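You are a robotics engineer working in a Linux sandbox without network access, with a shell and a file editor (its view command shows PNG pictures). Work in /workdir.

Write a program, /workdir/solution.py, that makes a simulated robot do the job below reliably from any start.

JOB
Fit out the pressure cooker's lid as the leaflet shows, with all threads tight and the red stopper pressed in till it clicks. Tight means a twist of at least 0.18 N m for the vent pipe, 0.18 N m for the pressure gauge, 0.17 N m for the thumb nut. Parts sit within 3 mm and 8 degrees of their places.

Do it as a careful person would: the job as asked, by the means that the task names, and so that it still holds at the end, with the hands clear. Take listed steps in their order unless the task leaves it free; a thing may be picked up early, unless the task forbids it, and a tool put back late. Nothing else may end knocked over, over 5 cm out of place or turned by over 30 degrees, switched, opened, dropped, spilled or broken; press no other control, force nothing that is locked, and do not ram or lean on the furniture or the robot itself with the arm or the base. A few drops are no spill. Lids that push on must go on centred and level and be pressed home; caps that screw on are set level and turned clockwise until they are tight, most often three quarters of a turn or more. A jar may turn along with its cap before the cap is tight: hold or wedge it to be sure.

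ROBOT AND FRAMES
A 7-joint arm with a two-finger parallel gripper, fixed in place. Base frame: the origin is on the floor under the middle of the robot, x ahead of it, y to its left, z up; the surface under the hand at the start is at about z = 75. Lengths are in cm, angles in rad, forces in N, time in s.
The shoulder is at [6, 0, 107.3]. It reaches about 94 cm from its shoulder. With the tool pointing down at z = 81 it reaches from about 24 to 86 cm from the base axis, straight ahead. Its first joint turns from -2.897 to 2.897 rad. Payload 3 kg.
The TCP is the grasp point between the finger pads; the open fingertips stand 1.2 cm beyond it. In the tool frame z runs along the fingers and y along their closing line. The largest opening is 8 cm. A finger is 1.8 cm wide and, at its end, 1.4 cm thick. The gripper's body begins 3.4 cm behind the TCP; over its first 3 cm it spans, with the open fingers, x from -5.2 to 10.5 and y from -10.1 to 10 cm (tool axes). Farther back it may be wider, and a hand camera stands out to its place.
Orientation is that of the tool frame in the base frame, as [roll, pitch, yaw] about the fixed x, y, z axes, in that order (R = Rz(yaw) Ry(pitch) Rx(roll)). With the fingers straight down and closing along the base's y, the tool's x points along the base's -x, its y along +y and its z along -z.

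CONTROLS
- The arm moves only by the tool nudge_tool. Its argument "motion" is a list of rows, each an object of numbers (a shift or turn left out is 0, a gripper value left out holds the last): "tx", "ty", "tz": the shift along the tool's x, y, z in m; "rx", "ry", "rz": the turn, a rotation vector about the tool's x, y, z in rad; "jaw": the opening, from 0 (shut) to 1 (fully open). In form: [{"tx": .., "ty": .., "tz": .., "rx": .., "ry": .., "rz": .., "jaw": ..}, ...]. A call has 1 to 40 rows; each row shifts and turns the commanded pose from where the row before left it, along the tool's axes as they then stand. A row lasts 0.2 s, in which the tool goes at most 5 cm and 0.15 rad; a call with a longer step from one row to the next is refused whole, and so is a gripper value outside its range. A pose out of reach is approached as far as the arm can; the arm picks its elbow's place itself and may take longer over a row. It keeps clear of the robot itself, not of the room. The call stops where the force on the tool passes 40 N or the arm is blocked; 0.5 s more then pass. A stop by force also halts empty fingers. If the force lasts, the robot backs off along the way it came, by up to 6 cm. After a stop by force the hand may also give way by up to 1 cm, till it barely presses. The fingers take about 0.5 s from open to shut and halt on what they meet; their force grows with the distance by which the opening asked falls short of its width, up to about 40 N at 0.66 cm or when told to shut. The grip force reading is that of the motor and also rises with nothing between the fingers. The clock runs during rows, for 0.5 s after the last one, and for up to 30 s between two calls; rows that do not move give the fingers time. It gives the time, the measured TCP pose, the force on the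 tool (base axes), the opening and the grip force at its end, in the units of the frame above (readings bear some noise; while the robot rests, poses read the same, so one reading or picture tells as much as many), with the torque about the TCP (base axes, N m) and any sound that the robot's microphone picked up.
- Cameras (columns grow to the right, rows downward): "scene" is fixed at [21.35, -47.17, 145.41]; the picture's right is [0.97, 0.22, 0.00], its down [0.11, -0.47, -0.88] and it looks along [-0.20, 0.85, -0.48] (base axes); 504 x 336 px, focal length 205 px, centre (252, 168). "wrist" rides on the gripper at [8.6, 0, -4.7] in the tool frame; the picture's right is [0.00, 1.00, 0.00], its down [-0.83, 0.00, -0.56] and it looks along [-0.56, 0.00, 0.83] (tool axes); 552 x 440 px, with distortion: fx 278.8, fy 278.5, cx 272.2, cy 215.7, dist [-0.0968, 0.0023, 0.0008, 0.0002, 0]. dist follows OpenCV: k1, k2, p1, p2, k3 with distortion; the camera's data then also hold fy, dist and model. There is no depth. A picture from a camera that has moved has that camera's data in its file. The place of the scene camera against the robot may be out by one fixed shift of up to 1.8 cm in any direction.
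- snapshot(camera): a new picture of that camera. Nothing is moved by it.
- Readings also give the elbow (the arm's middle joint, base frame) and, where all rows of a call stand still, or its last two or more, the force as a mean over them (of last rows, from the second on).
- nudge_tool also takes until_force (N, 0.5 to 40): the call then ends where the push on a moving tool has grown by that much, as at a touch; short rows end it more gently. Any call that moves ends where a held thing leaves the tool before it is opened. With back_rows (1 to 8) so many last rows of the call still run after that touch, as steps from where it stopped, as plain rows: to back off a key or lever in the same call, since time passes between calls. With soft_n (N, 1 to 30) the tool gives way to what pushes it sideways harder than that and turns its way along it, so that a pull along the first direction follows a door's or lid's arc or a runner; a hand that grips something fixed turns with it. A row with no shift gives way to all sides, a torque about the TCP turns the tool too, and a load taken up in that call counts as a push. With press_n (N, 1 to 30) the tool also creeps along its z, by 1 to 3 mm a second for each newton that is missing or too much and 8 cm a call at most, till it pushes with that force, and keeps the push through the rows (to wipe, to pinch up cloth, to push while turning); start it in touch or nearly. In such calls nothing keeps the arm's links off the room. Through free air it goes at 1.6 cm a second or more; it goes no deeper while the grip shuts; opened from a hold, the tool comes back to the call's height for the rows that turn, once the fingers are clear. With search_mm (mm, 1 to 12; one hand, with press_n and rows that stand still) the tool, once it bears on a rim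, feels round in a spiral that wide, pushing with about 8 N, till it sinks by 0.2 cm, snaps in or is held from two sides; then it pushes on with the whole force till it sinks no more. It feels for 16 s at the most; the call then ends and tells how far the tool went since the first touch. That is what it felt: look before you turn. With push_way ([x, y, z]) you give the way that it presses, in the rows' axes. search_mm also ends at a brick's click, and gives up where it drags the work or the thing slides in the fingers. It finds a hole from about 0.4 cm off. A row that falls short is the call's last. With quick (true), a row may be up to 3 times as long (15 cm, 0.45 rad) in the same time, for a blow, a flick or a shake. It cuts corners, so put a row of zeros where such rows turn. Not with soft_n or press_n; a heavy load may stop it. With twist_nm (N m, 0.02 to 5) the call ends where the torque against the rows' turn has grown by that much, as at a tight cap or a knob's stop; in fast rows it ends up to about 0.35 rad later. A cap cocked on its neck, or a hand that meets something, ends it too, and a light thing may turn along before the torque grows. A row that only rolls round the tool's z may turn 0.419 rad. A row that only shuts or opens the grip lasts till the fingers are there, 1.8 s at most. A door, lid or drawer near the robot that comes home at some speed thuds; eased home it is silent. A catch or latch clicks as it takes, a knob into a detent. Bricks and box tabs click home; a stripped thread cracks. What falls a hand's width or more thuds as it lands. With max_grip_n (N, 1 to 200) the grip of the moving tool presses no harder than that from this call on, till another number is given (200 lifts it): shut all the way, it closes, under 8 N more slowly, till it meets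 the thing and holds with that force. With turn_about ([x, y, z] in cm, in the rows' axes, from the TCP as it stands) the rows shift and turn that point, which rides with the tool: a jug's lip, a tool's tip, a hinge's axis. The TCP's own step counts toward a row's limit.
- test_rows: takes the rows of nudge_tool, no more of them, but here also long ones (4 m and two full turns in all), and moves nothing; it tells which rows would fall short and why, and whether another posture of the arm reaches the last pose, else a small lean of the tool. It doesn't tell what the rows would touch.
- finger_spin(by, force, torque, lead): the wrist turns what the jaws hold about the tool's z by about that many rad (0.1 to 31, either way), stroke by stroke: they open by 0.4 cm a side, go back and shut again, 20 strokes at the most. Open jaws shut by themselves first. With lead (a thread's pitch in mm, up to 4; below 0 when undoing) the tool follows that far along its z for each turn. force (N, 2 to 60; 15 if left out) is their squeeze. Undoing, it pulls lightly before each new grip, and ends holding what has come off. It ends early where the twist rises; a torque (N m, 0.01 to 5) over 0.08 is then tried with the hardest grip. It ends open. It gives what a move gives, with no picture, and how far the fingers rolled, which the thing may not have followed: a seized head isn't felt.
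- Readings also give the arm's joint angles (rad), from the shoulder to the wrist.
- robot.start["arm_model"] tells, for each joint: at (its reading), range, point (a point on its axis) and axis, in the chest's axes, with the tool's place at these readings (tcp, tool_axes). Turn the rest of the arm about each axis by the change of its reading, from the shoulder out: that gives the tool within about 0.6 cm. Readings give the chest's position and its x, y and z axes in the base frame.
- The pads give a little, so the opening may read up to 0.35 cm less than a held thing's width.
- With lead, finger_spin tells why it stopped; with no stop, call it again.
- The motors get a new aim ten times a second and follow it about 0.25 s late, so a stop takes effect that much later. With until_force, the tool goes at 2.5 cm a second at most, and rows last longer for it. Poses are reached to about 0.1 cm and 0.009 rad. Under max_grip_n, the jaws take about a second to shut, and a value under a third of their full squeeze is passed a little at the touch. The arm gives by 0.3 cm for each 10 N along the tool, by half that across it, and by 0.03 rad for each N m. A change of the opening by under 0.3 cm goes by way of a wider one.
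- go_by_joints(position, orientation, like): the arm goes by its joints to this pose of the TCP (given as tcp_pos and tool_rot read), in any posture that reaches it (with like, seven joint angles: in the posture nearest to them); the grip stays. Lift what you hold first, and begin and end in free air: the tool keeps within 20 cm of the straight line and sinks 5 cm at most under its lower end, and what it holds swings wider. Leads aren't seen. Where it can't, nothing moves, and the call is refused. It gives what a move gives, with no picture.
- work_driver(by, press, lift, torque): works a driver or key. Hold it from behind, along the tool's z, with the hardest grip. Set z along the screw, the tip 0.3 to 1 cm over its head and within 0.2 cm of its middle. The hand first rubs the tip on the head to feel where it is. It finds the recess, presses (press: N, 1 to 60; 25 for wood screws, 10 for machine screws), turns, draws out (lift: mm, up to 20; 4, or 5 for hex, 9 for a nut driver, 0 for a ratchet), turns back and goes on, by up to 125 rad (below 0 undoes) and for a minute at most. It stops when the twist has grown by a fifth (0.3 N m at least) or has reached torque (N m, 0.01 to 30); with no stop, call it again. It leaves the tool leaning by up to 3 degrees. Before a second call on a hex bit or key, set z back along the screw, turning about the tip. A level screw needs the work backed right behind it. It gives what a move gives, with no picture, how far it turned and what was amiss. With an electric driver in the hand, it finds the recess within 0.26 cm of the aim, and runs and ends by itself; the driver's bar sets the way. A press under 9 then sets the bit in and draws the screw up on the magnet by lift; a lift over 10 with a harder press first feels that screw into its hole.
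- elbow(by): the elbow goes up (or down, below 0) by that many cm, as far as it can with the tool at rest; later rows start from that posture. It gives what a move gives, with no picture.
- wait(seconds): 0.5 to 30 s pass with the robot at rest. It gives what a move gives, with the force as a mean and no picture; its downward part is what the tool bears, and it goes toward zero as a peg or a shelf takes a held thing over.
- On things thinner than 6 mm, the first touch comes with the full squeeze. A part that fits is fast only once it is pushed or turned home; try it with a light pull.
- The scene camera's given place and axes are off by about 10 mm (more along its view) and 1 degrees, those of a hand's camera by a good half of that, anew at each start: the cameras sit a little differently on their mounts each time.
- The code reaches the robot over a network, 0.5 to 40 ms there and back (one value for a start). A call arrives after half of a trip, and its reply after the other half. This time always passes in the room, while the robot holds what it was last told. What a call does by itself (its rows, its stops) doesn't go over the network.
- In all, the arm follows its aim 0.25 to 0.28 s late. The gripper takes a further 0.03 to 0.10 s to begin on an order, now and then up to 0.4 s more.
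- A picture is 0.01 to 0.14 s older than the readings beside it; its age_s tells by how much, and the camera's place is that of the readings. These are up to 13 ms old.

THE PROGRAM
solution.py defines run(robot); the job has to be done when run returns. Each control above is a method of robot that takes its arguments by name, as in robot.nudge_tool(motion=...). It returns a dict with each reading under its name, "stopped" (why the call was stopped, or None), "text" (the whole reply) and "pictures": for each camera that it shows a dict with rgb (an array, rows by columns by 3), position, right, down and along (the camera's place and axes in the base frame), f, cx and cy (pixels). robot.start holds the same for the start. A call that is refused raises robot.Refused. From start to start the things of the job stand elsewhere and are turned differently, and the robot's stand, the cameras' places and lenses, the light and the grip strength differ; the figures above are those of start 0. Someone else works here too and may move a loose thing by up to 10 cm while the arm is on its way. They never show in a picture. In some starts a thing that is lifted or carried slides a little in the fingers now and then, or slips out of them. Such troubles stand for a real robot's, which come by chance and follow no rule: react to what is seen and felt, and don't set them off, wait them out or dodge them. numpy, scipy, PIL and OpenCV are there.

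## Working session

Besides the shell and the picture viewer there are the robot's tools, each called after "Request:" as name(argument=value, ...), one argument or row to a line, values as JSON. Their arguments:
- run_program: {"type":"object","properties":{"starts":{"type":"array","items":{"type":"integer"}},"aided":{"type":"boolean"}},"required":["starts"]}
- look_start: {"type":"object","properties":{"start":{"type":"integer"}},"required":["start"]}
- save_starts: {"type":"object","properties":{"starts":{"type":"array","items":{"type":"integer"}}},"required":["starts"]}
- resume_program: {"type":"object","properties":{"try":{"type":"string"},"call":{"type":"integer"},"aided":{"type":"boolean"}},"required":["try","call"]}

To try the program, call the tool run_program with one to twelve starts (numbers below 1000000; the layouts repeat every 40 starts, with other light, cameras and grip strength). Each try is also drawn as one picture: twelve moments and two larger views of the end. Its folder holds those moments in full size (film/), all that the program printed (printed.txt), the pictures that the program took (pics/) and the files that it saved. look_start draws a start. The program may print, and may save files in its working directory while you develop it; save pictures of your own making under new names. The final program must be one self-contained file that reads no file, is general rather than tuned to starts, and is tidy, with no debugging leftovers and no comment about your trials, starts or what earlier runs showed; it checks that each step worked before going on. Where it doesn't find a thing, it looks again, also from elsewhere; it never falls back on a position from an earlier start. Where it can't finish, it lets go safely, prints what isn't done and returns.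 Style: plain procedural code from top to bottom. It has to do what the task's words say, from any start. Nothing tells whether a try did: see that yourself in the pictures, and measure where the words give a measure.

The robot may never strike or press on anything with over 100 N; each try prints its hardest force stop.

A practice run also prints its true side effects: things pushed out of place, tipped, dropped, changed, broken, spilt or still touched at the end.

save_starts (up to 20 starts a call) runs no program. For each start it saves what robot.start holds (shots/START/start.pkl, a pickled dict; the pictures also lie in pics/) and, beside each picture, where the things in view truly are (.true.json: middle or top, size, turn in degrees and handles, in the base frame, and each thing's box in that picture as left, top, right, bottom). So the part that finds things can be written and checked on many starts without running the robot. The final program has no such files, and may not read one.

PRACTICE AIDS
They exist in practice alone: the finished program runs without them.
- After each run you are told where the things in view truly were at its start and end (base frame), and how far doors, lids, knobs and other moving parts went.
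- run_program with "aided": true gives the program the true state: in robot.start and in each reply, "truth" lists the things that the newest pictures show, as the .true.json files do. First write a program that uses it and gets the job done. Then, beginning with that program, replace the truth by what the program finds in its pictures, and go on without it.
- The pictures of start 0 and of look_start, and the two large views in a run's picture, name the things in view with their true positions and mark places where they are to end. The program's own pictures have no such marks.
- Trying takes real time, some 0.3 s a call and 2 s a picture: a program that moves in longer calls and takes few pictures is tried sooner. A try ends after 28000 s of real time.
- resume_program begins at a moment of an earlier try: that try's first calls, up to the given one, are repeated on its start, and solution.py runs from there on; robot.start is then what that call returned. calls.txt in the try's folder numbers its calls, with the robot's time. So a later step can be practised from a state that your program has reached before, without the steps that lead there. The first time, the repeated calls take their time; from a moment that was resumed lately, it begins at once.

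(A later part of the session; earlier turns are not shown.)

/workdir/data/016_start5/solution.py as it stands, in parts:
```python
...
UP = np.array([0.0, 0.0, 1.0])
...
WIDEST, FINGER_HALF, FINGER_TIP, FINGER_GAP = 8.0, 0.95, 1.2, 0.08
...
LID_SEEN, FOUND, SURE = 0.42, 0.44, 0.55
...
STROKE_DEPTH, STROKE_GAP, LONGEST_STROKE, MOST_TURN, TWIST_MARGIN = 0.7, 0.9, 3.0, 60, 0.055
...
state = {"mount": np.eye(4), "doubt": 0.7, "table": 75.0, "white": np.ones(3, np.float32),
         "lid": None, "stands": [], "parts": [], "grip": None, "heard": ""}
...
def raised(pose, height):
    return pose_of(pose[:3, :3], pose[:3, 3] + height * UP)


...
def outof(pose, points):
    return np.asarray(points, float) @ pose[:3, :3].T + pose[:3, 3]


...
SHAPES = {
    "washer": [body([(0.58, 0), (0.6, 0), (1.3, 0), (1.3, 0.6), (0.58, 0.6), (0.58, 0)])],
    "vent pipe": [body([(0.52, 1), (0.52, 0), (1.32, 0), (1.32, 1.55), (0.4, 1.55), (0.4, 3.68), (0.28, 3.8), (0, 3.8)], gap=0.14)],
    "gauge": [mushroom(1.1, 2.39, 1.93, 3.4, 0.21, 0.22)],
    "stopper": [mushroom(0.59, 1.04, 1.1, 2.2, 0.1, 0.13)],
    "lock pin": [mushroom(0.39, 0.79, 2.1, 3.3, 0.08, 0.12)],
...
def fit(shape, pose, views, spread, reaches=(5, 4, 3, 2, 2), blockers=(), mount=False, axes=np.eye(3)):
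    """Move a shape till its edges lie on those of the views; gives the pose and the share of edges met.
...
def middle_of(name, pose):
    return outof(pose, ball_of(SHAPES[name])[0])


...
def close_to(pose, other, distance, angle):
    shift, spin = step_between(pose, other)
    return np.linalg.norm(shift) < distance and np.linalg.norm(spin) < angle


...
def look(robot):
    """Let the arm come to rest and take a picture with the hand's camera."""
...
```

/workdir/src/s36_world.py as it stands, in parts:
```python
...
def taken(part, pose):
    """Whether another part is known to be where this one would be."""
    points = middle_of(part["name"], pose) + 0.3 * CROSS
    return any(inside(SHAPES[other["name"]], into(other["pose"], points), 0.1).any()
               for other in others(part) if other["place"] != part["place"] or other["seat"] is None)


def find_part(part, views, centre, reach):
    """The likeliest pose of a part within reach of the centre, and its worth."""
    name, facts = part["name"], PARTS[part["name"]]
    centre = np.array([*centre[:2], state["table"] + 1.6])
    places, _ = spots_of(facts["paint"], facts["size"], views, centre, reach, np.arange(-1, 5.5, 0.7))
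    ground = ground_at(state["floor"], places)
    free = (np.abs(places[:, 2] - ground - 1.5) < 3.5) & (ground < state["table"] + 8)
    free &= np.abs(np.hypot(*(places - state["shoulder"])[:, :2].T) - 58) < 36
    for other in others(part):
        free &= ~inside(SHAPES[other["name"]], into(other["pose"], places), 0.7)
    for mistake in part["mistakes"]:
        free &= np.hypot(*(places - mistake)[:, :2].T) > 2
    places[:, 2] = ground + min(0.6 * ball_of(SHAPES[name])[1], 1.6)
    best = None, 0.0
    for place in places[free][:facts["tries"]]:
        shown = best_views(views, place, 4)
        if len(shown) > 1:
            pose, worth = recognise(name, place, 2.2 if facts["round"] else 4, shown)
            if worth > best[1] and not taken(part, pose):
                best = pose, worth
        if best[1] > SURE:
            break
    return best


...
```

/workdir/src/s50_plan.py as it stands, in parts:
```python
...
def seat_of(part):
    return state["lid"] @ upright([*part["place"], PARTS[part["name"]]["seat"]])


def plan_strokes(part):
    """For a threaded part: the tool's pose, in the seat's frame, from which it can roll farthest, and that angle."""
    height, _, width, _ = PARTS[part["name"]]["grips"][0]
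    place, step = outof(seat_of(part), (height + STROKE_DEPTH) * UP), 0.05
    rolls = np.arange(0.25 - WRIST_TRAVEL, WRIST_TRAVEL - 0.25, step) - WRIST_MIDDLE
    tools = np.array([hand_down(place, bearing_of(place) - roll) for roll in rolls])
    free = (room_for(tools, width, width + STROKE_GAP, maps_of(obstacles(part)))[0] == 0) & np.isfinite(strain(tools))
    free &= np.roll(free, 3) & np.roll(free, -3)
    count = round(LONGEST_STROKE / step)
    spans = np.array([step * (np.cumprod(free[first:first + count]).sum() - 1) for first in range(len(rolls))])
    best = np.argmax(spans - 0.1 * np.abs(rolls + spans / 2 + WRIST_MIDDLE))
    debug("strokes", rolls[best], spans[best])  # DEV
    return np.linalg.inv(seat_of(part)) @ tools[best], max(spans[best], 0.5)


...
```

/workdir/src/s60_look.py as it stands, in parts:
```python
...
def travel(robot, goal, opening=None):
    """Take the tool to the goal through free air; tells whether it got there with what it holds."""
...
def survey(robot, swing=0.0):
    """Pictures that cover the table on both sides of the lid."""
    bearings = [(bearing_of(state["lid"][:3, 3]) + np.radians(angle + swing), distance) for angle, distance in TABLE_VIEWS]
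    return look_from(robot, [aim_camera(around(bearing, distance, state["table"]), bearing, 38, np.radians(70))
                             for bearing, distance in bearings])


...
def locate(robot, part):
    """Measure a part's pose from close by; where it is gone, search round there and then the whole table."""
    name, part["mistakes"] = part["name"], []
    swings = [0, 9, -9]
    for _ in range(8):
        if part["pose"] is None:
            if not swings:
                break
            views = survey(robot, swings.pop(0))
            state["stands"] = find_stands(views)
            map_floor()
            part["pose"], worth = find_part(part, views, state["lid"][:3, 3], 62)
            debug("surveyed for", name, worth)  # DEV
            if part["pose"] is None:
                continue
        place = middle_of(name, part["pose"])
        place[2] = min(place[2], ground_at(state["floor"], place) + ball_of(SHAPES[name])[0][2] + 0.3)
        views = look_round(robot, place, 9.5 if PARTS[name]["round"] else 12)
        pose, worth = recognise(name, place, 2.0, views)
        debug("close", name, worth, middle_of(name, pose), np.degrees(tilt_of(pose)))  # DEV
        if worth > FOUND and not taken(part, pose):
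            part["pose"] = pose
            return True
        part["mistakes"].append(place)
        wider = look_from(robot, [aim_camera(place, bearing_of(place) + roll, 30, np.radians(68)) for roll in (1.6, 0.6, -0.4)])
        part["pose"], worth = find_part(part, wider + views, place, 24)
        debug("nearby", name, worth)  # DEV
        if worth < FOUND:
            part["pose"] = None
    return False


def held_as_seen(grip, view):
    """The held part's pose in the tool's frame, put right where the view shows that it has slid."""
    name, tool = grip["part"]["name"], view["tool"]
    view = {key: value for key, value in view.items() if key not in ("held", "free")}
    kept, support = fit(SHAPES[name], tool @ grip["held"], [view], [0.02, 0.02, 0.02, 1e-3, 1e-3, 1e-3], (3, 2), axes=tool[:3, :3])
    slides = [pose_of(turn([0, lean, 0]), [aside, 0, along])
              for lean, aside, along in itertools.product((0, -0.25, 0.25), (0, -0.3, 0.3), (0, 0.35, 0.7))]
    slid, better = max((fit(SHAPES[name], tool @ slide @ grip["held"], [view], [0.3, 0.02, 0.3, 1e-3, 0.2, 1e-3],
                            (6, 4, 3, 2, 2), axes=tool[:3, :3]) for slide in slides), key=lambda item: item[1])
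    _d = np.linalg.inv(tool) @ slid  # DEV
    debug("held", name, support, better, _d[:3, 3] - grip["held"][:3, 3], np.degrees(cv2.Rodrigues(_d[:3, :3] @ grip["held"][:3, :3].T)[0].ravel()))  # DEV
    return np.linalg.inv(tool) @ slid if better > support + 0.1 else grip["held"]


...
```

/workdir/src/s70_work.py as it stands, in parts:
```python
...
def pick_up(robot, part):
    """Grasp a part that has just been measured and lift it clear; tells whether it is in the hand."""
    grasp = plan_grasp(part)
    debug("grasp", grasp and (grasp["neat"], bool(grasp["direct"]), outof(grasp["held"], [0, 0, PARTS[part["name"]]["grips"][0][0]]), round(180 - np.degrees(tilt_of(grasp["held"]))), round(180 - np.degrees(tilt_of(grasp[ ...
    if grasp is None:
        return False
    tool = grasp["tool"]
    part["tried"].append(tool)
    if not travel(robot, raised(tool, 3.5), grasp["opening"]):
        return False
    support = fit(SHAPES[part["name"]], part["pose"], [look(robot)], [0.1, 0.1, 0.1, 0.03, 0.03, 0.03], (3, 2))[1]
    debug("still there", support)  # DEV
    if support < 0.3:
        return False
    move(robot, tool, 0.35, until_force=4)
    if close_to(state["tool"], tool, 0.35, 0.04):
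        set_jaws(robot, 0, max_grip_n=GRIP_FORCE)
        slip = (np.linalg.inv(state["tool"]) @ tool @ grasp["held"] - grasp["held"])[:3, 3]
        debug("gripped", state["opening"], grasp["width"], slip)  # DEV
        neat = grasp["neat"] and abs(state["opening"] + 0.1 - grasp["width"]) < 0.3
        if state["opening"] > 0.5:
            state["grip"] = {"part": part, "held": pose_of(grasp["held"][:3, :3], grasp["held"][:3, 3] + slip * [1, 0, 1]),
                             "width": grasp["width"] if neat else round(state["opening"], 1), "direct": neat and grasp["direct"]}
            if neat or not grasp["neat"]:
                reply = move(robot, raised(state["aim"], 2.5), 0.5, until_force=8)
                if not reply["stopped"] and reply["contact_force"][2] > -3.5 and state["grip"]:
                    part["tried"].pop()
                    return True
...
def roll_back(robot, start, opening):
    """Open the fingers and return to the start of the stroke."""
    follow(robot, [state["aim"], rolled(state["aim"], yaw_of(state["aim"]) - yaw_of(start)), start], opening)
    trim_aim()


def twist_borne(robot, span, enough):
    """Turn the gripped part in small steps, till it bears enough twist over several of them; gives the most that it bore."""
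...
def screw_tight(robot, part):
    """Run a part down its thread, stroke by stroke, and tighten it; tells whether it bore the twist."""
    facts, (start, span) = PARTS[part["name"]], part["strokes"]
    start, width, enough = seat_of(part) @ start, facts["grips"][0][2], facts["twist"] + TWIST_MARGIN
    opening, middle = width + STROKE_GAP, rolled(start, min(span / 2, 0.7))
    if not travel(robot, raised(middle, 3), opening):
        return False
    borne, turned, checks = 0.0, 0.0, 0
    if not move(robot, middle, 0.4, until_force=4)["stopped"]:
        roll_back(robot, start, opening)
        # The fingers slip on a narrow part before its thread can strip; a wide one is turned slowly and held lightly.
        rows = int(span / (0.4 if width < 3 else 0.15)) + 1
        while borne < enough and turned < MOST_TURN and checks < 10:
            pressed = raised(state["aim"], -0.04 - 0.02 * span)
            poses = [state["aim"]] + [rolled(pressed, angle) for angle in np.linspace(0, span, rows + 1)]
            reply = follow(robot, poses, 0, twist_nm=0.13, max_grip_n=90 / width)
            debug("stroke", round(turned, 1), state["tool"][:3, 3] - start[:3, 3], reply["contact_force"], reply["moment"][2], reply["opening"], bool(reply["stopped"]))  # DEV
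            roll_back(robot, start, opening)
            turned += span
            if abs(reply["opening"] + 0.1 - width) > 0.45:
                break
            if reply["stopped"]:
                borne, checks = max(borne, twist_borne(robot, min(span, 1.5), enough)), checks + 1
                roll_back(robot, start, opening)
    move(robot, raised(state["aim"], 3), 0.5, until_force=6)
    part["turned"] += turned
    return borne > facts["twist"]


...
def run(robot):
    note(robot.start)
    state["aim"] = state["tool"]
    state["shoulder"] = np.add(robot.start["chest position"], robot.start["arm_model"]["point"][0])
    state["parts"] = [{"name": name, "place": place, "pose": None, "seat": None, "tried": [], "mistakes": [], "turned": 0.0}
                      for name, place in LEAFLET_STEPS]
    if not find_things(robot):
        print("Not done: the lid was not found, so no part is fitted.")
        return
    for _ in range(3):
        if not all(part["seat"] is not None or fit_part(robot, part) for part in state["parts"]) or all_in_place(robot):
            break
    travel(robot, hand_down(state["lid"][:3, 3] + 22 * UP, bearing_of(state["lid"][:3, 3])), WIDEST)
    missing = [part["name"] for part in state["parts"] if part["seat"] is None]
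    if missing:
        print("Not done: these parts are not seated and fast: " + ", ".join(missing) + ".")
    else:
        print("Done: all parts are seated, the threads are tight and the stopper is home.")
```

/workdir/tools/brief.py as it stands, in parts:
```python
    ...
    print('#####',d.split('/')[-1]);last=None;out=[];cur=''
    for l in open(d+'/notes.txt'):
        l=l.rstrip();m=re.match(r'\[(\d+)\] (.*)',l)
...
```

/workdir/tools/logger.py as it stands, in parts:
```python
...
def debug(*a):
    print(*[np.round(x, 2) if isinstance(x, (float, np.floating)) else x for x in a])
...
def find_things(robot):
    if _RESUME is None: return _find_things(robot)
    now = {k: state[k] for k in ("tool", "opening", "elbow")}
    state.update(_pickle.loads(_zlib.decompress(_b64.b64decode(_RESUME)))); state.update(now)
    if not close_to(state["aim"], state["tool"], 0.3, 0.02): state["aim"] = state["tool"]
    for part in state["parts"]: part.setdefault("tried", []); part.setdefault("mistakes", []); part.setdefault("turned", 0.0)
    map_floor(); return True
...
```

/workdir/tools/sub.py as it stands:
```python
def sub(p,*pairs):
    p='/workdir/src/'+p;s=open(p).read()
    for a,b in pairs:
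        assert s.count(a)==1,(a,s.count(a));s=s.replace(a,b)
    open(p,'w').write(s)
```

View /workdir/v/a.png

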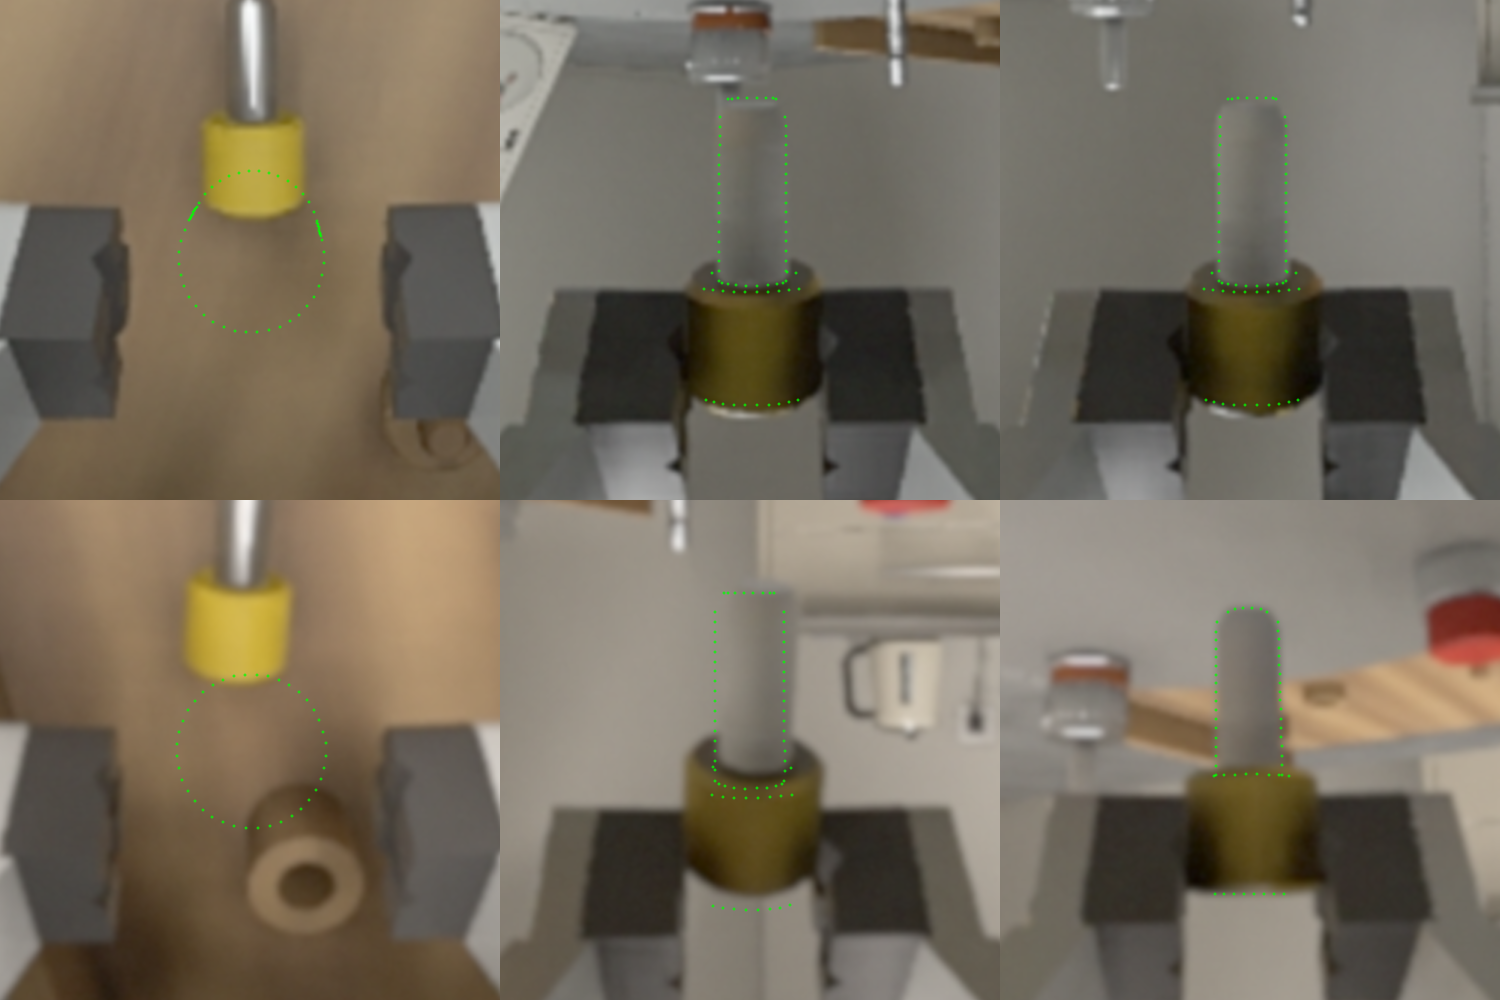

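```bash
cd /workdir; for d in data/016* data/013* runs/014* runs/015*; do grep -H " held " $d/notes.txt | sed 's/notes.txt//; s/data\///' | awk '{print}' ; done | tr -s ' ' | cut -c1-110
```

```text
016_start20/:[73] held washer 0.65 0.71 [-0.2 0. 0.1] [ 0. -0.95 -0. ]
016_start20/:[102] held washer 0.48 0.64 [ 0.03 -0.01 -0.11] [-0. 0.77 0. ]
016_start20/:[133] held vent pipe 0.59 0.66 [ 0.1 -0.02 -0.1 ] [-0.01 3.06 0. ]
016_start20/:[189] held gauge 0.37 0.7 [ 0.03 0. -0.09] [-0.01 0.91 0. ]
016_start20/:[268] held stopper 0.6 0.68 [-0.07 -0.02 0.01] [-0. -3.61 0. ]
016_start20/:[305] held lock pin 0.74 0.89 [-0.11 -0.01 -0.05] [-0. -3.08 0. ]
016_start20/:[308] held lock pin 0.89 0.89 [ 0. -0. 0.] [-0. 0.1 -0. ]
016_start20/:[338] held heat shield 0.79 0.86 [-0.04 -0.01 -0.04] [0. 0.36 0.03]
016_start20/:[366] held handle 0.71 0.75 [ 0.01 -0.01 -0.06] [-0.05 -0.39 0.04]
016_start20/:[415] held thumb nut 0.76 0.8 [-0.04 -0.01 0.04] [-0. 0.24 0. ]
016_start20/:[517] held thumb nut 0.77 0.82 [-0. -0.01 -0.06] [-0. 0.45 -0. ]
016_start20/:[616] held weight 0.71 0.7 [-0.04 -0.01 -0.02] [-0. 0.06 0. ]
016_start30/:[78] held washer 0.7 0.73 [-0.07 0. -0.03] [-0. -0.23 0. ]
016_start30/:[106] held washer 0.76 0.77 [-0.02 0. 0.03] [-0. -0.12 0. ]
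016_start30/:[153] held vent pipe 0.6 0.66 [ 0.11 0.01 -0.08] [ 0. 2.74 -0. ]
016_start30/:[208] held gauge 0.37 0.73 [ 0.02 0. -0.09] [ 0. 0.18 -0. ]
016_start30/:[262] held stopper 0.77 0.82 [-0.01 -0. -0.03] [-0. 0.75 -0. ]
016_start30/:[291] held lock pin 0.61 0.85 [-0.05 -0. -0.1 ] [ 0. -3.11 0. ]
016_start30/:[294] held lock pin 0.87 0.87 [ 0.02 -0. -0. ] [0. 0.31 0. ]
016_start30/:[324] held heat shield 0.79 0.82 [-0.04 0. -0.02] [-0. 0.09 -0.03]
016_start30/:[373] held handle 0.52 0.61 [-0.04 -0.01 -0.04] [ 0.01 0.17 -0.01]
016_start30/:[402] held thumb nut 0.84 0.86 [-0.05 0.01 -0.01] [ 0. -0.03 -0. ]
016_start30/:[506] held thumb nut 0.78 0.83 [-0.06 0. -0.03] [ 0. 0.2 -0. ]
016_start30/:[609] held weight 0.71 0.72 [-0.04 0. -0.01] [ 0. 0.24 -0. ]
016_start34/:[71] held washer 0.67 0.7 [-0.06 0. -0.02] [-0. 0.09 0. ]
016_start34/:[99] held washer 0.69 0.73 [-0.15 0. 0.04] [ 0. -0.52 -0. ]
016_start34/:[129] held vent pipe 0.69 0.74 [ 0.1 0.02 -0.06] [0.01 2.54 0. ]
016_start34/:[186] held gauge 0.63 0.71 [ 0.07 0.02 -0.07] [ 0.01 0.5 -0. ]
016_start34/:[239] held stopper 0.66 0.82 [-0.04 0.01 -0.05] [ 0. 0.65 -0. ]
016_start34/:[290] held lock pin 0.41 0.53 [ 0.74 0.01 -0.53] [ 0. 6.21 -0. ]
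016_start34/:[293] held lock pin 0.57 0.64 [-0.44 -0.02 0.16] [-0. 3.75 0. ]
016_start34/:[327] held heat shield 0.83 0.87 [ 0.02 0.02 -0.06] [0. 0.09 0.02]
016_start34/:[356] held handle 0.72 0.72 [ 0. 0.01 -0.02] [ 0.03 0.21 -0.05]
016_start34/:[385] held thumb nut 0.8 0.8 [-0.01 0.01 -0.03] [ 0. -0.01 -0. ]
016_start5/:[71] held washer 0.64 0.67 [-0.13 0.01 0.07] [ 0. -1.02 -0. ]
016_start5/:[99] held washer 0.64 0.72 [-0.24 0.01 0.13] [ 0. -0.66 0. ]
016_start5/:[126] STOP stopped in row 11: the held thing left the tool; the commanded pose is now the measured
016_start5/:[186] held vent pipe 0.6 0.62 [-0.05 0.02 0.02] [ 0.01 -0.2 0. ]
016_start5/:[265] held gauge 0.67 0.69 [ 0.02 0. -0.06] [ 0. 0.24 -0. ]
016_start5/:[318] held stopper 0.15 0.8 [-0.07 0.01 -0.08] [ 0. -0.28 0. ]
016_start5/:[368] held lock pin 0.11 0.36 [ 0.61 0.01 -0.59] [ 0. 17.79 -0. ]
016_start5/:[393] held lock pin 0.67 0.74 [-0.08 0.01 0.1 ] [ 0. -3.64 -0. ]
016_start5/:[423] held heat shield 0.72 0.84 [ 0.05 0.02 -0.06] [0. 0.24 0.03]
016_start5/:[451] held handle 0.46 0.65 [-0.02 -0.01 -0.13] [0.01 0.33 0. ]
016_start5/:[501] held thumb nut 0.57 0.78 [-0.08 0.01 0.12] [ 0. 0.56 -0. ]
016_start5/:[607] STOP stopped in row 15: the held thing left the tool; the commanded pose is now the measured
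016_start5/:[646] held thumb nut 0.28 0.7 [-0.06 0. -0.06] [0. 0.53 0. ]
016_start5/:[747] held weight 0.59 0.6 [0.04 0.02 0.04] [-0. 0.26 0. ]
016_start8/:[70] held washer 0.07 0.69 [-0.07 -0. 0.34] [-0. -0.32 -0. ]
016_start8/:[99] held washer 0.65 0.7 [-0.2 0. 0.08] [ 0. -0.55 -0. ]
016_start8/:[147] held vent pipe 0.62 0.63 [-0.05 0.01 0.01] [ 0.01 -0.33 0. ]
016_start8/:[534] held gauge 0.68 0.73 [ 0.05 0. -0.09] [ 0. -0.03 0. ]
016_start8/:[588] held stopper 0.8 0.82 [-0.16 -0. 0.08] [-0. -0.9 -0. ]
016_start8/:[621] held lock pin 0.6 0.68 [-0.02 0.03 -0.04] [ 0. -2.07 0. ]
016_start8/:[652] held heat shield 0.82 0.89 [ 0.01 0.01 -0.06] [0. 0.19 0.03]
016_start8/:[680] held handle 0.74 0.74 [ 0.01 -0.02 -0.01] [ 0.03 -0.19 -0.02]
016_start8/:[728] held thumb nut 0.82 0.82 [ 0. -0. 0.01] [-0. 0.12 0. ]
016_start8/:[752] STOP stopped in row 4: the held thing left the tool; the commanded pose is now the measured 
016_start8/:[986] held thumb nut 0.74 0.76 [ 0.09 -0. -0.06] [ 0. 0.65 -0. ]
016_start8/:[1086] held weight 0.78 0.78 [-0.02 -0. 0.01] [-0. 0.05 -0. ]
016_start9/:[71] held washer 0.65 0.69 [-0.14 -0. 0.01] [-0. -0.52 -0. ]
016_start9/:[100] held washer 0.73 0.73 [-0.04 0. 0.02] [-0. 0.03 0. ]
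016_start9/:[171] held vent pipe 0.63 0.67 [ 0.2 -0.01 -0.09] [-0.01 3.05 0. ]
016_start9/:[225] held gauge 0.61 0.68 [ 0.01 -0.01 -0.04] [-0.01 0.43 0. ]
016_start9/:[280] held stopper 0.54 0.76 [ 0.01 -0.01 -0.09] [ 0. 0.47 -0. ]
016_start9/:[318] held lock pin 0.71 0.83 [-0.05 -0. -0.01] [ 0. -2.54 0. ]
016_start9/:[348] held heat shield 0.83 0.86 [-0. 0.01 -0.04] [0. 0.11 0.03]
016_start9/:[378] held handle 0.71 0.71 [ 0.01 0.03 -0.01] [-0.01 0.07 -0.01]
016_start9/:[410] held thumb nut 0.79 0.81 [-0.02 0. 0. ] [0. 0.03 0. ]
016_start9/:[549] held thumb nut 0.76 0.79 [ 0.05 0. -0.05] [ 0. -0.09 0. ]
016_start9/:[667] held weight 0.67 0.68 [0.03 0.01 0. ] [ 0. 0.12 -0. ]
013_start10/:[69] held washer 0.73 0.76 [-0.15 -0.01 0.06] [-0. -0.23 -0. ]
013_start10/:[97] held washer 0.74 0.76 [-0.12 -0.01 0.03] [-0. -0.38 -0. ]
013_start10/:[126] held vent pipe 0.63 0.66 [-0.09 -0. -0.01] [-0. -0.52 0. ]
013_start10/:[259] held gauge 0.72 0.74 [ 0.03 0. -0.07] [-0. 0.24 0. ]
013_start10/:[313] held stopper 0.71 0.76 [-0.04 0. -0.02] [ 0. 0.37 -0. ]
013_start10/:[354] held lock pin 0.72 0.82 [-0.03 -0. -0.03] [ 0. -2.57 0. ]
013_start10/:[385] held heat shield 0.73 0.83 [ 0.03 -0. -0.08] [-0. 0.34 -0.04]
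013_start10/:[413] held handle 0.75 0.76 [ 0.01 0. -0.03] [ 0.02 -0.06 -0.02]
013_start10/:[462] held thumb nut 0.81 0.81 [ 0. -0. -0.04] [-0. -0.12 0. ]
013_start10/:[531] held thumb nut 0.78 0.8 [ 0.04 -0. -0.02] [-0. 0.14 -0. ]
013_start10/:[614] held weight 0.74 0.74 [-0.04 -0. -0.02] [-0. -0.03 0. ]
runs/015_start10/:[19] held vent pipe 0.67 0.7 [-0.07 0. -0.03] [ 0. -0.64 0. ]
runs/015_start10/:[218] held gauge 0.67 0.7 [ 0.05 -0. -0.06] [-0.01 0.3 0. ]
runs/015_start10/:[221] STOP stopped in row 4: it sank and bears again, or is held from two sides; the command
runs/015_start10/:[275] held stopper 0.14 0.77 [-0.13 0.01 -0.09] [ 0. 0.45 -0. ]
runs/015_start10/:[306] held lock pin 0.73 0.79 [-0.01 -0.01 -0.05] [-0. -2.15 0. ]
runs/015_start10/:[336] held heat shield 0.54 0.85 [ 0.05 0. -0.12] [-0. 0.04 -0.02]
runs/015_start10/:[364] held handle 0.71 0.72 [ 0.02 -0.01 -0.05] [ 0.04 -0.28 -0.03]
runs/015_start10/:[367] STOP stopped in row 4: it sank and bears again, or is held from two sides; the command
runs/015_start10/:[394] held thumb nut 0.81 0.82 [-0.01 -0. -0.02] [ 0. 0.14 -0. ]
runs/015_start10/:[683] held thumb nut 0.79 0.8 [ 0.01 -0. -0.03] [0. 0.09 0. ]
runs/015_start10/:[686] STOP stopped in row 4: it sank and bears again, or is held from two sides; the command
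```

```bash
cd /workdir; cat > /tmp/e.py <<'E'
exec(open('tools/sub.py').read())
sub('s70_work.py',
('''    tool = grasp["tool"]
    part["tried"].append(tool)
    if not travel(robot, raised(tool, 3.5), grasp["opening"]):
        return False
    support = fit(SHAPES[part["name"]], part["pose"], [look(robot)], [0.1, 0.1, 0.1, 0.03, 0.03, 0.03], (3, 2))[1]
    debug("still there", support)  # DEV
    if support < 0.3:
        return False
''','''    tool = grasp["tool"]
    measured_twice = any(close_to(tool, earlier, 1.2, np.pi) for earlier in part["tried"])
    part["tried"].append(tool)
    if not travel(robot, raised(tool, 3.5), grasp["opening"]):
        return False
    # A part that does not show from here has been moved, or is only hidden if it was found in the same place again.
    support = fit(SHAPES[part["name"]], part["pose"], [look(robot)], [0.1, 0.1, 0.1, 0.03, 0.03, 0.03], (3, 2))[1]
    debug("still there", support)  # DEV
    if support < 0.3 and not measured_twice:
        return False
'''),
('abs(state["opening"] + 0.1 - grasp["width"]) < 0.3','abs(state["opening"] + 0.12 - grasp["width"]) < 0.33'),
('''                borne, checks = max(borne, twist_borne(robot, min(span, 1.5), enough)), checks + 1
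                roll_back(robot, start, opening)
''','''                twist = twist_borne(robot, min(span, 1.5), enough)
                roll_back(robot, start, opening)
                borne, checks = max(borne, twist), checks + 1
                if twist > facts["twist"]:
                    enough -= TWIST_MARGIN / 4
'''),
('"tried": [], "mistakes": [], "turned": 0.0}','"tried": [], "turned": 0.0}'),
)
sub('s50_plan.py',
('outof(seat_of(part), (height + STROKE_DEPTH) * UP)','outof(seat_of(part), max(height + STROKE_DEPTH, FINGER_TIP + STROKE_GAP / 2) * UP)'))
sub('s36_world.py',
('''def find_part(part, views, centre, reach):
    """The likeliest pose of a part within reach of the centre, and its worth."""''','''def find_part(part, views, centre, reach, mistakes=()):
    """The likeliest pose of a part within reach of the centre, and its worth."""'''),
('for mistake in part["mistakes"]:','for mistake in mistakes:'))
sub('s60_look.py',
('''    name, part["mistakes"] = part["name"], []
    swings = [0, 9, -9]
    for _ in range(8):
''','''    name, swings, bar, rejected = part["name"], [0, 9, -9], FOUND, []
    for _ in range(10):
'''),
('''            views = survey(robot, swings.pop(0))
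''','''            views, bar = survey(robot, swings.pop(0)), bar - 0.03
'''),
('''            part["pose"], worth = find_part(part, views, state["lid"][:3, 3], 62)
            debug("surveyed for"''','''            rejected = [(place, worth) for place, worth in rejected if worth < bar]
            part["pose"], worth = find_part(part, views, state["lid"][:3, 3], 62, [place for place, _ in rejected])
            debug("surveyed for"'''),
('''        if worth > FOUND and not taken(part, pose):
            part["pose"] = pose
            return True
        part["mistakes"].append(place)
''','''        if worth > bar and not taken(part, pose):
            part["pose"] = pose
            return True
        rejected.append((place, 0.0 if taken(part, pose) else worth))
'''),
('find_part(part, wider + views, place, 24)','find_part(part, wider + views, place, 24, [place for place, _ in rejected])'),
('''        if worth < FOUND:
            part["pose"] = None''','''        if worth < bar:
            part["pose"] = None'''),
('''    slid, better = max((fit(SHAPES[name], tool @ slide @ grip["held"], [view], [0.3, 0.02, 0.3, 1e-3, 0.2, 1e-3],
                            (6, 4, 3, 2, 2), axes=tool[:3, :3]) for slide in slides), key=lambda item: item[1])
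''','''    fits = [fit(SHAPES[name], tool @ slide @ grip["held"], [view], [0.3, 0.02, 0.3, 1e-3, 0.2, 1e-3], (6, 4, 3, 2, 2),
                axes=tool[:3, :3]) for slide in slides]
    slid, better = max(((pose, worth - 0.25 * np.linalg.norm(middle_of(name, pose) - middle_of(name, kept))) for pose, worth in fits),
                       key=lambda item: item[1])
'''),
('if better > support + 0.1 else','if better > support + 0.08 else'))
E
python /tmp/e.py; sed -i 's/; part.setdefault("mistakes", \[\])//' tools/logger.py; python tools/build.py; grep -n "mistakes" solution.py
```

```text
824:def find_part(part, views, centre, reach, mistakes=()):
834:    for mistake in mistakes:
```

Request:
run_program(
  starts=[34,1,7,13,15,27,33,38,39,35],
  aided=true,
)

```text
start 34: the program ran to its end; ended at 1261 s after 689 calls; force stops 0; side effects: none; picture: runs/017_start34/film.png
truly, at the start (base frame, cm): cooker lid middle [55.2, 33.1, 78.4], turned -45.0 degrees; fibre washer middle [23.2, 51.0, 77.0], turned -40.0 degrees; fibre washer middle [30.1, 45.2, 77.0], turned -40.0 degrees; valve weight middle [18.8, 43.5, 76.5], turned 176.0 degrees; lock pin middle [41.9, 43.2, 76.7], turned -82.0 degrees; heat shield middle [74.6, 10.3, 77.2], turned -45.0 degrees; lid handle middle [82.2, 20.4, 78.3], turned 109.0 degrees; vent pipe middle [37.4, 21.0, 76.9], turned -136.0 degrees; pressure gauge middle [33.7, 59.0, 77.5], turned -66.0 degrees; safety stopper middle [23.3, 56.2, 76.9], turned 40.0 degrees; thumb nut middle [86.4, 27.4, 75.7], turned -157.0 degrees; thumb nut middle [57.1, 4.0, 75.7], turned -149.0 degrees; valve board middle [33.8, 56.4, 76.5], turned -40.0 degrees
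truly, at the end (base frame, cm): cooker lid middle [54.9, 32.9, 78.4], turned -45.0 degrees; fibre washer middle [54.6, 41.5, 79.5], turned -59.0 degrees; valve weight middle [54.6, 41.4, 83.3], turned 148.0 degrees; lock pin middle [53.4, 24.3, 80.5], turned -1.0 degrees; heat shield middle [54.2, 32.3, 79.2], turned -45.0 degrees; lid handle middle [54.2, 32.3, 82.1], turned 135.0 degrees; vent pipe middle [54.6, 41.4, 81.7], turned -58.0 degrees; pressure gauge middle [63.4, 32.7, 81.5], turned -37.0 degrees; safety stopper middle [46.3, 31.3, 80.0], turned 0.0 degrees; thumb nut middle [58.6, 27.8, 81.2], turned -57.0 degrees; thumb nut middle [49.8, 36.6, 81.2], turned -75.0 degrees; handle board middle [76.7, 12.4, 76.5], turned -45.0 degrees; cooker lid leaflet middle [84.7, 54.8, 88.3], turned -62.0 degrees; valve board middle [33.8, 56.4, 76.5], turned -40.0 degrees

start 1: the program ran to its end; ended at 1143 s after 613 calls; force stops 0; side effects: none; picture: runs/017_start1/film.png
truly, at the start (base frame, cm): cooker lid middle [35.3, 43.3, 78.4], turned -47.0 degrees; fibre washer middle [6.1, 61.8, 77.0], turned -46.0 degrees; fibre washer middle [12.3, 55.3, 77.0], turned -46.0 degrees; valve weight middle [2.7, 65.5, 77.3], turned -124.0 degrees; lock pin middle [24.0, 76.7, 77.4], turned -12.0 degrees; heat shield middle [61.2, 18.2, 77.2], turned -44.0 degrees; lid handle middle [69.4, 23.5, 78.3], turned -88.0 degrees; vent pipe middle [-3.3, 58.3, 76.9], turned -132.0 degrees; pressure gauge middle [16.4, 64.3, 77.5], turned -165.0 degrees; safety stopper middle [18.5, 84.0, 75.9], turned 128.0 degrees; thumb nut middle [54.0, 30.9, 75.7], turned 143.0 degrees; thumb nut middle [50.7, 4.3, 75.7], turned 91.0 degrees; handle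 board middle [63.3, 20.4, 76.5], turned -44.0 degrees
truly, at the end (base frame, cm): cooker lid middle [35.3, 43.1, 78.4], turned -48.0 degrees; fibre washer middle [35.4, 51.6, 79.5], turned -65.0 degrees; valve weight middle [35.4, 51.7, 83.3], turned -152.0 degrees; lock pin middle [33.4, 34.6, 80.5], turned 9.0 degrees; heat shield middle [34.5, 42.5, 79.2], turned -47.0 degrees; lid handle middle [34.5, 42.5, 82.1], turned -48.0 degrees; vent pipe middle [35.4, 51.6, 81.7], turned -103.0 degrees; pressure gauge middle [43.8, 42.5, 81.5], turned -133.0 degrees; safety stopper middle [26.6, 42.0, 80.0], turned 13.0 degrees; thumb nut middle [30.4, 47.0, 81.2], turned -164.0 degrees; thumb nut middle [38.7, 37.9, 81.2], turned -169.0 degrees; valve board middle [17.1, 66.1, 76.5], turned -46.0 degrees; cooker lid leaflet middle [68.1, 64.5, 88.3], turned -37.0 degrees; handle board middle [63.3, 20.4, 76.5], turned -44.0 degrees

start 7: the program ran to its end; ended at 1129 s after 622 calls; force stops 0; side effects: none; picture: runs/017_start7/film.png
truly, at the start (base frame, cm): cooker lid middle [41.0, 39.6, 78.4], turned -40.0 degrees; fibre washer middle [9.2, 57.3, 77.0], turned -45.0 degrees; fibre washer middle [15.6, 50.9, 77.0], turned -45.0 degrees; valve weight middle [20.1, 58.8, 77.3], turned -25.0 degrees; lock pin middle [37.5, 78.0, 76.6], turned -84.0 degrees; heat shield middle [60.5, 17.3, 77.2], turned -45.0 degrees; lid handle middle [71.1, 18.0, 78.3], turned -21.0 degrees; vent pipe middle [20.8, 68.6, 77.7], turned 161.0 degrees; pressure gauge middle [13.6, 72.5, 76.8], turned -68.0 degrees; safety stopper middle [3.3, 60.1, 76.1], turned 26.0 degrees; thumb nut middle [58.0, 26.6, 76.5], turned -153.0 degrees; thumb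 nut middle [52.5, 7.1, 76.1], turned 60.0 degrees; valve board middle [20.2, 61.9, 76.5], turned -45.0 degrees
truly, at the end (base frame, cm): cooker lid middle [40.9, 39.5, 78.4], turned -40.0 degrees; fibre washer middle [40.0, 47.9, 79.5], turned -83.0 degrees; fibre washer middle [49.3, 39.9, 79.5], turned -86.0 degrees; valve weight middle [39.9, 47.9, 83.3], turned -52.0 degrees; lock pin middle [40.0, 30.8, 80.5], turned -47.0 degrees; heat shield middle [40.2, 38.8, 79.2], turned -40.0 degrees; lid handle middle [40.3, 38.7, 82.1], turned -40.0 degrees; vent pipe middle [39.9, 48.0, 81.7], turned -153.0 degrees; pressure gauge middle [49.4, 39.9, 81.5], turned -58.0 degrees; safety stopper middle [32.4, 37.3, 80.0], turned -17.0 degrees; thumb nut middle [35.5, 42.8, 81.2], turned -70.0 degrees; thumb nut middle [44.9, 34.7, 81.2], turned 171.0 degrees; handle board middle [62.6, 19.5, 76.5], turned -45.0 degrees; valve board middle [20.2, 61.9, 76.5], turned -45.0 degrees; cooker lid leaflet middle [66.3, 65.8, 88.3], turned -65.0 degrees

start 13: the program ran to its end; ended at 1540 s after 828 calls; force stops 0; side effects: none; picture: runs/017_start13/film.png
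truly, at the start (base frame, cm): cooker lid middle [52.0, 30.1, 78.4], turned -45.0 degrees; fibre washer middle [21.7, 46.0, 77.0], turned -42.0 degrees; fibre washer middle [28.3, 40.0, 77.0], turned -42.0 degrees; valve weight middle [23.0, 33.8, 76.5], turned -58.0 degrees; heat shield middle [72.0, 7.9, 77.2], turned -45.0 degrees; lid handle middle [81.1, 12.4, 78.3], turned 137.0 degrees; vent pipe middle [47.8, 53.9, 77.7], turned -101.0 degrees; pressure gauge middle [9.2, 54.2, 76.7], turned -122.0 degrees; safety stopper middle [15.9, 55.8, 76.1], turned 147.0 degrees; thumb nut middle [73.9, -5.8, 75.7], turned -121.0 degrees; thumb nut middle [58.5, 11.1, 76.1], turned 40.0 degrees; valve board middle [32.4, 51.1, 76.5], turned -42.0 degrees; cooker lid leaflet middle [68.8, 59.2, 88.3], turned -43.0 degrees
truly, at the end (base frame, cm): cooker lid middle [51.9, 30.2, 78.4], turned -45.0 degrees; valve weight middle [23.0, 33.8, 76.5], turned -58.0 degrees; lock pin middle [50.4, 21.6, 80.5], turned 144.0 degrees; heat shield middle [51.2, 29.5, 79.2], turned -45.0 degrees; lid handle middle [51.2, 29.5, 82.1], turned 135.0 degrees; vent pipe middle [51.6, 38.7, 81.7], turned -10.0 degrees; pressure gauge middle [60.4, 30.0, 81.5], turned -115.0 degrees; safety stopper middle [43.3, 28.7, 80.0], turned 101.0 degrees; thumb nut middle [46.8, 33.9, 81.2], turned -70.0 degrees; thumb nut middle [55.6, 25.1, 81.2], turned 114.0 degrees; cooker lid leaflet middle [68.8, 59.2, 88.3], turned -43.0 degrees; valve board middle [32.4, 51.1, 76.5], turned -42.0 degrees; handle board middle [74.1, 10.0, 76.5], turned -45.0 degrees

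start 15: the program ran to its end; ended at 1387 s after 863 calls; force stops 0; side effects: none; picture: runs/017_start15/film.png
truly, at the start (base frame, cm): cooker lid middle [44.9, 37.1, 78.4], turned -45.0 degrees; fibre washer middle [12.7, 53.7, 77.0], turned -45.0 degrees; fibre washer middle [19.1, 47.4, 77.0], turned -45.0 degrees; valve weight middle [39.0, 55.0, 76.6], turned -129.0 degrees; lock pin middle [18.0, 57.4, 77.4], turned -169.0 degrees; heat shield middle [65.0, 14.2, 77.2], turned -44.0 degrees; lid handle middle [76.1, 15.5, 78.3], turned 127.0 degrees; vent pipe middle [37.4, 75.3, 76.9], turned -32.0 degrees; pressure gauge middle [18.8, 70.3, 76.8], turned 159.0 degrees; safety stopper middle [3.1, 61.8, 76.1], turned 25.0 degrees; thumb nut middle [46.9, 6.3, 75.7], turned -167.0 degrees; thumb nut middle [53.7, 2.9, 75.7], turned -112.0 degrees; handle board middle [67.1, 16.4, 76.5], turned -44.0 degrees
truly, at the end (base frame, cm): cooker lid middle [43.3, 38.1, 78.4], turned -40.0 degrees; fibre washer middle [42.3, 46.4, 79.5], turned -80.0 degrees; valve weight middle [42.3, 46.5, 83.3], turned 16.0 degrees; lock pin middle [42.5, 29.4, 80.5], turned 152.0 degrees; heat shield middle [42.7, 37.3, 79.2], turned -40.0 degrees; lid handle middle [42.7, 37.3, 82.1], turned 140.0 degrees; vent pipe middle [42.3, 46.5, 81.7], turned -84.0 degrees; pressure gauge middle [51.8, 38.5, 81.5], turned -145.0 degrees; safety stopper middle [34.8, 35.8, 80.0], turned -18.0 degrees; thumb nut middle [47.4, 33.3, 81.2], turned -53.0 degrees; thumb nut middle [37.9, 41.3, 81.2], turned -46.0 degrees; valve board middle [23.7, 58.3, 76.5], turned -45.0 degrees; cooker lid leaflet middle [66.2, 67.1, 88.3], turned -36.0 degrees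; handle board middle [67.1, 16.4, 76.5], turned -44.0 degrees

start 27: the program ran to its end; ended at 1266 s after 678 calls; force stops 0; side effects: none; picture: runs/017_start27/film.png
truly, at the start (base frame, cm): cooker lid middle [45.8, 29.6, 78.4], turned -43.0 degrees; fibre washer middle [12.7, 46.7, 77.0], turned -45.0 degrees; fibre washer middle [19.1, 40.3, 77.0], turned -45.0 degrees; valve weight middle [43.8, 68.0, 76.5], turned -134.0 degrees; lock pin middle [26.1, 50.8, 77.4], turned 132.0 degrees; heat shield middle [65.9, 5.5, 77.2], turned -52.0 degrees; lid handle middle [79.5, 7.0, 78.3], turned -94.0 degrees; vent pipe middle [12.8, 35.7, 76.1], turned 31.0 degrees; pressure gauge middle [26.7, 74.1, 76.7], turned 119.0 degrees; safety stopper middle [7.1, 45.6, 76.1], turned -66.0 degrees; thumb nut middle [22.6, 24.0, 75.7], turned -125.0 degrees; thumb nut middle [68.5, 15.7, 76.5], turned 18.0 degrees; handle board middle [68.2, 7.3, 76.5], turned -52.0 degrees
truly, at the end (base frame, cm): cooker lid middle [45.7, 29.5, 78.4], turned -43.0 degrees; fibre washer middle [45.2, 38.0, 79.5], turned -61.0 degrees; valve weight middle [45.1, 38.0, 83.3], turned 167.0 degrees; lock pin middle [44.4, 20.8, 80.5], turned 82.0 degrees; heat shield middle [45.0, 28.8, 79.2], turned -43.0 degrees; lid handle middle [45.0, 28.8, 82.1], turned -43.0 degrees; vent pipe middle [45.2, 38.0, 81.7], turned 5.0 degrees; pressure gauge middle [54.2, 29.4, 81.5], turned 140.0 degrees; safety stopper middle [37.1, 27.7, 80.0], turned -108.0 degrees; thumb nut middle [49.5, 24.5, 81.2], turned -4.0 degrees; thumb nut middle [40.5, 33.0, 81.2], turned 126.0 degrees; cooker lid leaflet middle [70.7, 54.8, 88.3], turned -31.0 degrees; valve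 board middle [23.7, 51.3, 76.5], turned -45.0 degrees; handle board middle [68.2, 7.3, 76.5], turned -52.0 degrees

start 33: the program ran to its end; ended at 1122 s after 610 calls; force stops 0; side effects: none; picture: runs/017_start33/film.png
truly, at the start (base frame, cm): cooker lid middle [39.4, 45.8, 78.4], turned -43.0 degrees; fibre washer middle [9.2, 64.3, 77.0], turned -45.0 degrees; fibre washer middle [15.6, 58.0, 77.0], turned -45.0 degrees; valve weight middle [12.2, 48.9, 76.5], turned 138.0 degrees; lock pin middle [26.7, 61.6, 77.4], turned -135.0 degrees; heat shield middle [60.5, 24.4, 77.2], turned -45.0 degrees; lid handle middle [65.5, 35.9, 78.3], turned -5.0 degrees; vent pipe middle [5.5, 57.3, 76.9], turned 5.0 degrees; pressure gauge middle [40.4, 81.4, 76.7], turned -60.0 degrees; safety stopper middle [4.1, 65.2, 76.9], turned 171.0 degrees; thumb nut middle [75.4, 31.7, 76.5], turned 97.0 degrees; thumb nut middle [71.1, 19.6, 76.1], turned -78.0 degrees
truly, at the end (base frame, cm): cooker lid middle [39.1, 45.4, 78.4], turned -43.0 degrees; fibre washer middle [38.6, 53.8, 79.5], turned -68.0 degrees; valve weight middle [38.5, 53.9, 83.3], turned 113.0 degrees; lock pin middle [37.9, 36.8, 80.5], turned -167.0 degrees; heat shield middle [38.4, 44.7, 79.2], turned -43.0 degrees; lid handle middle [38.4, 44.8, 82.1], turned -43.0 degrees; vent pipe middle [38.6, 53.9, 81.7], turned 101.0 degrees; pressure gauge middle [47.6, 45.4, 81.5], turned -94.0 degrees; safety stopper middle [30.6, 43.6, 80.0], turned 137.0 degrees; thumb nut middle [43.0, 40.4, 81.2], turned -154.0 degrees; thumb nut middle [33.9, 48.9, 81.2], turned -46.0 degrees; cooker lid leaflet middle [69.7, 63.8, 88.3], turned -51.0 degrees; valve board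 middle [20.2, 69.0, 76.5], turned -45.0 degrees; handle board middle [62.6, 26.5, 76.5], turned -45.0 degrees
truly, parts that move: meal box front wall turns from 90 (shut) to 0 (open) degrees: 0 at the start, 0 to 0 on the way, 0 at the end

start 38: the program ran to its end; ended at 1132 s after 627 calls; force stops 0; side effects: none; picture: runs/017_start38/film.png
truly, at the start (base frame, cm): cooker lid middle [48.4, 40.7, 78.4], turned -45.0 degrees; fibre washer middle [16.3, 57.3, 77.0], turned -45.0 degrees; fibre washer middle [22.6, 50.9, 77.0], turned -45.0 degrees; valve weight middle [6.0, 56.8, 76.5], turned 54.0 degrees; lock pin middle [19.0, 76.2, 76.6], turned 154.0 degrees; heat shield middle [69.1, 16.4, 77.2], turned -40.0 degrees; lid handle middle [79.9, 19.7, 78.3], turned 177.0 degrees; vent pipe middle [29.9, 45.5, 76.3], turned -152.0 degrees; pressure gauge middle [26.9, 69.0, 77.5], turned -104.0 degrees; safety stopper middle [28.3, 32.6, 76.1], turned -36.0 degrees; thumb nut middle [70.8, 35.8, 75.7], turned 35.0 degrees; thumb nut middle [56.4, 5.6, 75.7], turned 124.0 degrees; valve board middle [27.2, 61.9, 76.5], turned -45.0 degrees
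truly, at the end (base frame, cm): cooker lid middle [48.3, 40.6, 78.4], turned -45.0 degrees; fibre washer middle [48.0, 49.0, 79.5], turned -80.0 degrees; valve weight middle [48.1, 49.0, 83.3], turned 9.0 degrees; lock pin middle [46.7, 32.0, 80.5], turned 108.0 degrees; heat shield middle [47.5, 39.9, 79.2], turned -45.0 degrees; lid handle middle [47.6, 39.9, 82.1], turned -45.0 degrees; vent pipe middle [48.0, 49.1, 81.7], turned -106.0 degrees; pressure gauge middle [56.8, 40.3, 81.5], turned -74.0 degrees; safety stopper middle [39.7, 39.1, 80.0], turned -47.0 degrees; thumb nut middle [43.2, 44.3, 81.2], turned 34.0 degrees; thumb nut middle [52.0, 35.5, 81.2], turned -140.0 degrees; valve board middle [27.2, 61.9, 76.5], turned -45.0 degrees; cooker lid leaflet middle [75.8, 64.7, 88.3], turned -38.0 degrees; handle board middle [71.1, 18.6, 76.5], turned -40.0 degrees

start 39: the program ran to its end; ended at 1438 s after 890 calls; force stops 0; side effects: none; picture: runs/017_start39/film.png
truly, at the start (base frame, cm): cooker lid middle [41.3, 33.6, 78.4], turned -45.0 degrees; fibre washer middle [9.2, 50.2, 77.0], turned -45.0 degrees; fibre washer middle [15.6, 43.8, 77.0], turned -45.0 degrees; valve weight middle [13.1, 68.7, 76.5], turned 83.0 degrees; heat shield middle [60.9, 9.5, 77.2], turned -48.0 degrees; lid handle middle [67.7, 15.5, 78.3], turned -48.0 degrees; vent pipe middle [13.8, 33.9, 76.9], turned -132.0 degrees; pressure gauge middle [-0.4, 58.7, 76.7], turned 112.0 degrees; safety stopper middle [29.8, 48.6, 75.9], turned 16.0 degrees; thumb nut middle [30.5, 15.9, 75.7], turned 5.0 degrees; thumb nut middle [48.4, 9.0, 76.5], turned 156.0 degrees; handle board middle [63.2, 11.5, 76.5], turned -48.0 degrees
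truly, at the end (base frame, cm): cooker lid middle [41.0, 33.9, 78.4], turned -47.0 degrees; fibre washer middle [41.0, 42.4, 79.5], turned -83.0 degrees; valve weight middle [40.9, 42.4, 83.3], turned 54.0 degrees; lock pin middle [39.2, 25.3, 80.5], turned -82.0 degrees; heat shield middle [40.3, 33.2, 79.2], turned 133.0 degrees; lid handle middle [40.2, 33.2, 82.1], turned -47.0 degrees; vent pipe middle [40.9, 42.4, 81.7], turned -82.0 degrees; pressure gauge middle [49.4, 33.4, 81.5], turned 120.0 degrees; safety stopper middle [32.3, 32.6, 80.0], turned 167.0 degrees; thumb nut middle [44.5, 28.7, 81.2], turned 135.0 degrees; thumb nut middle [36.0, 37.7, 81.2], turned 180.0 degrees; valve board middle [20.1, 54.8, 76.5], turned -45.0 degrees; cooker lid leaflet middle [66.0, 60.5, 88.3], turned -40.0 degrees; handle board middle [63.2, 11.5, 76.5], turned -48.0 degrees

start 35: the program ran to its end; ended at 1297 s after 808 calls; force stops 0; side effects: none; picture: runs/017_start35/film.png
truly, at the start (base frame, cm): cooker lid middle [68.0, -0.5, 78.4], turned -90.0 degrees; fibre washer middle [57.0, 34.0, 77.0], turned -90.0 degrees; fibre washer middle [57.0, 25.0, 77.0], turned -90.0 degrees; valve weight middle [66.1, 43.7, 76.5], turned -157.0 degrees; lock pin middle [88.3, 28.5, 76.6], turned 144.0 degrees; heat shield middle [65.6, -30.5, 77.2], turned -88.0 degrees; lid handle middle [53.6, -23.3, 78.3], turned 17.0 degrees; vent pipe middle [76.1, 25.6, 77.7], turned 11.0 degrees; pressure gauge middle [67.7, 35.5, 77.5], turned 145.0 degrees; safety stopper middle [58.5, 19.7, 76.9], turned -176.0 degrees; thumb nut middle [54.2, -35.1, 76.5], turned 97.0 degrees; thumb nut middle [50.5, -41.7, 75.7], turned 83.0 degrees
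truly, at the end (base frame, cm): cooker lid middle [67.7, -0.1, 78.4], turned -90.0 degrees; fibre washer middle [73.5, 6.0, 79.5], turned -119.0 degrees; valve weight middle [73.5, 6.0, 83.3], turned 167.0 degrees; lock pin middle [60.5, -5.1, 80.5], turned 45.0 degrees; heat shield middle [66.7, -0.1, 79.2], turned -90.0 degrees; lid handle middle [66.7, -0.1, 82.1], turned 90.0 degrees; vent pipe middle [73.5, 6.0, 81.7], turned 88.0 degrees; pressure gauge middle [73.5, -6.4, 81.5], turned 135.0 degrees; safety stopper middle [60.5, 4.9, 80.0], turned 164.0 degrees; thumb nut middle [66.7, 6.1, 81.2], turned 166.0 degrees; thumb nut middle [66.7, -6.3, 81.2], turned -166.0 degrees; cooker lid leaflet middle [100.0, -9.1, 88.3], turned -84.0 degrees; valve board middle [68.0, 29.5, 76.5], turned -90.0 degrees; handle board middle [68.6, -30.4, 76.5], turned -88.0 degrees
```

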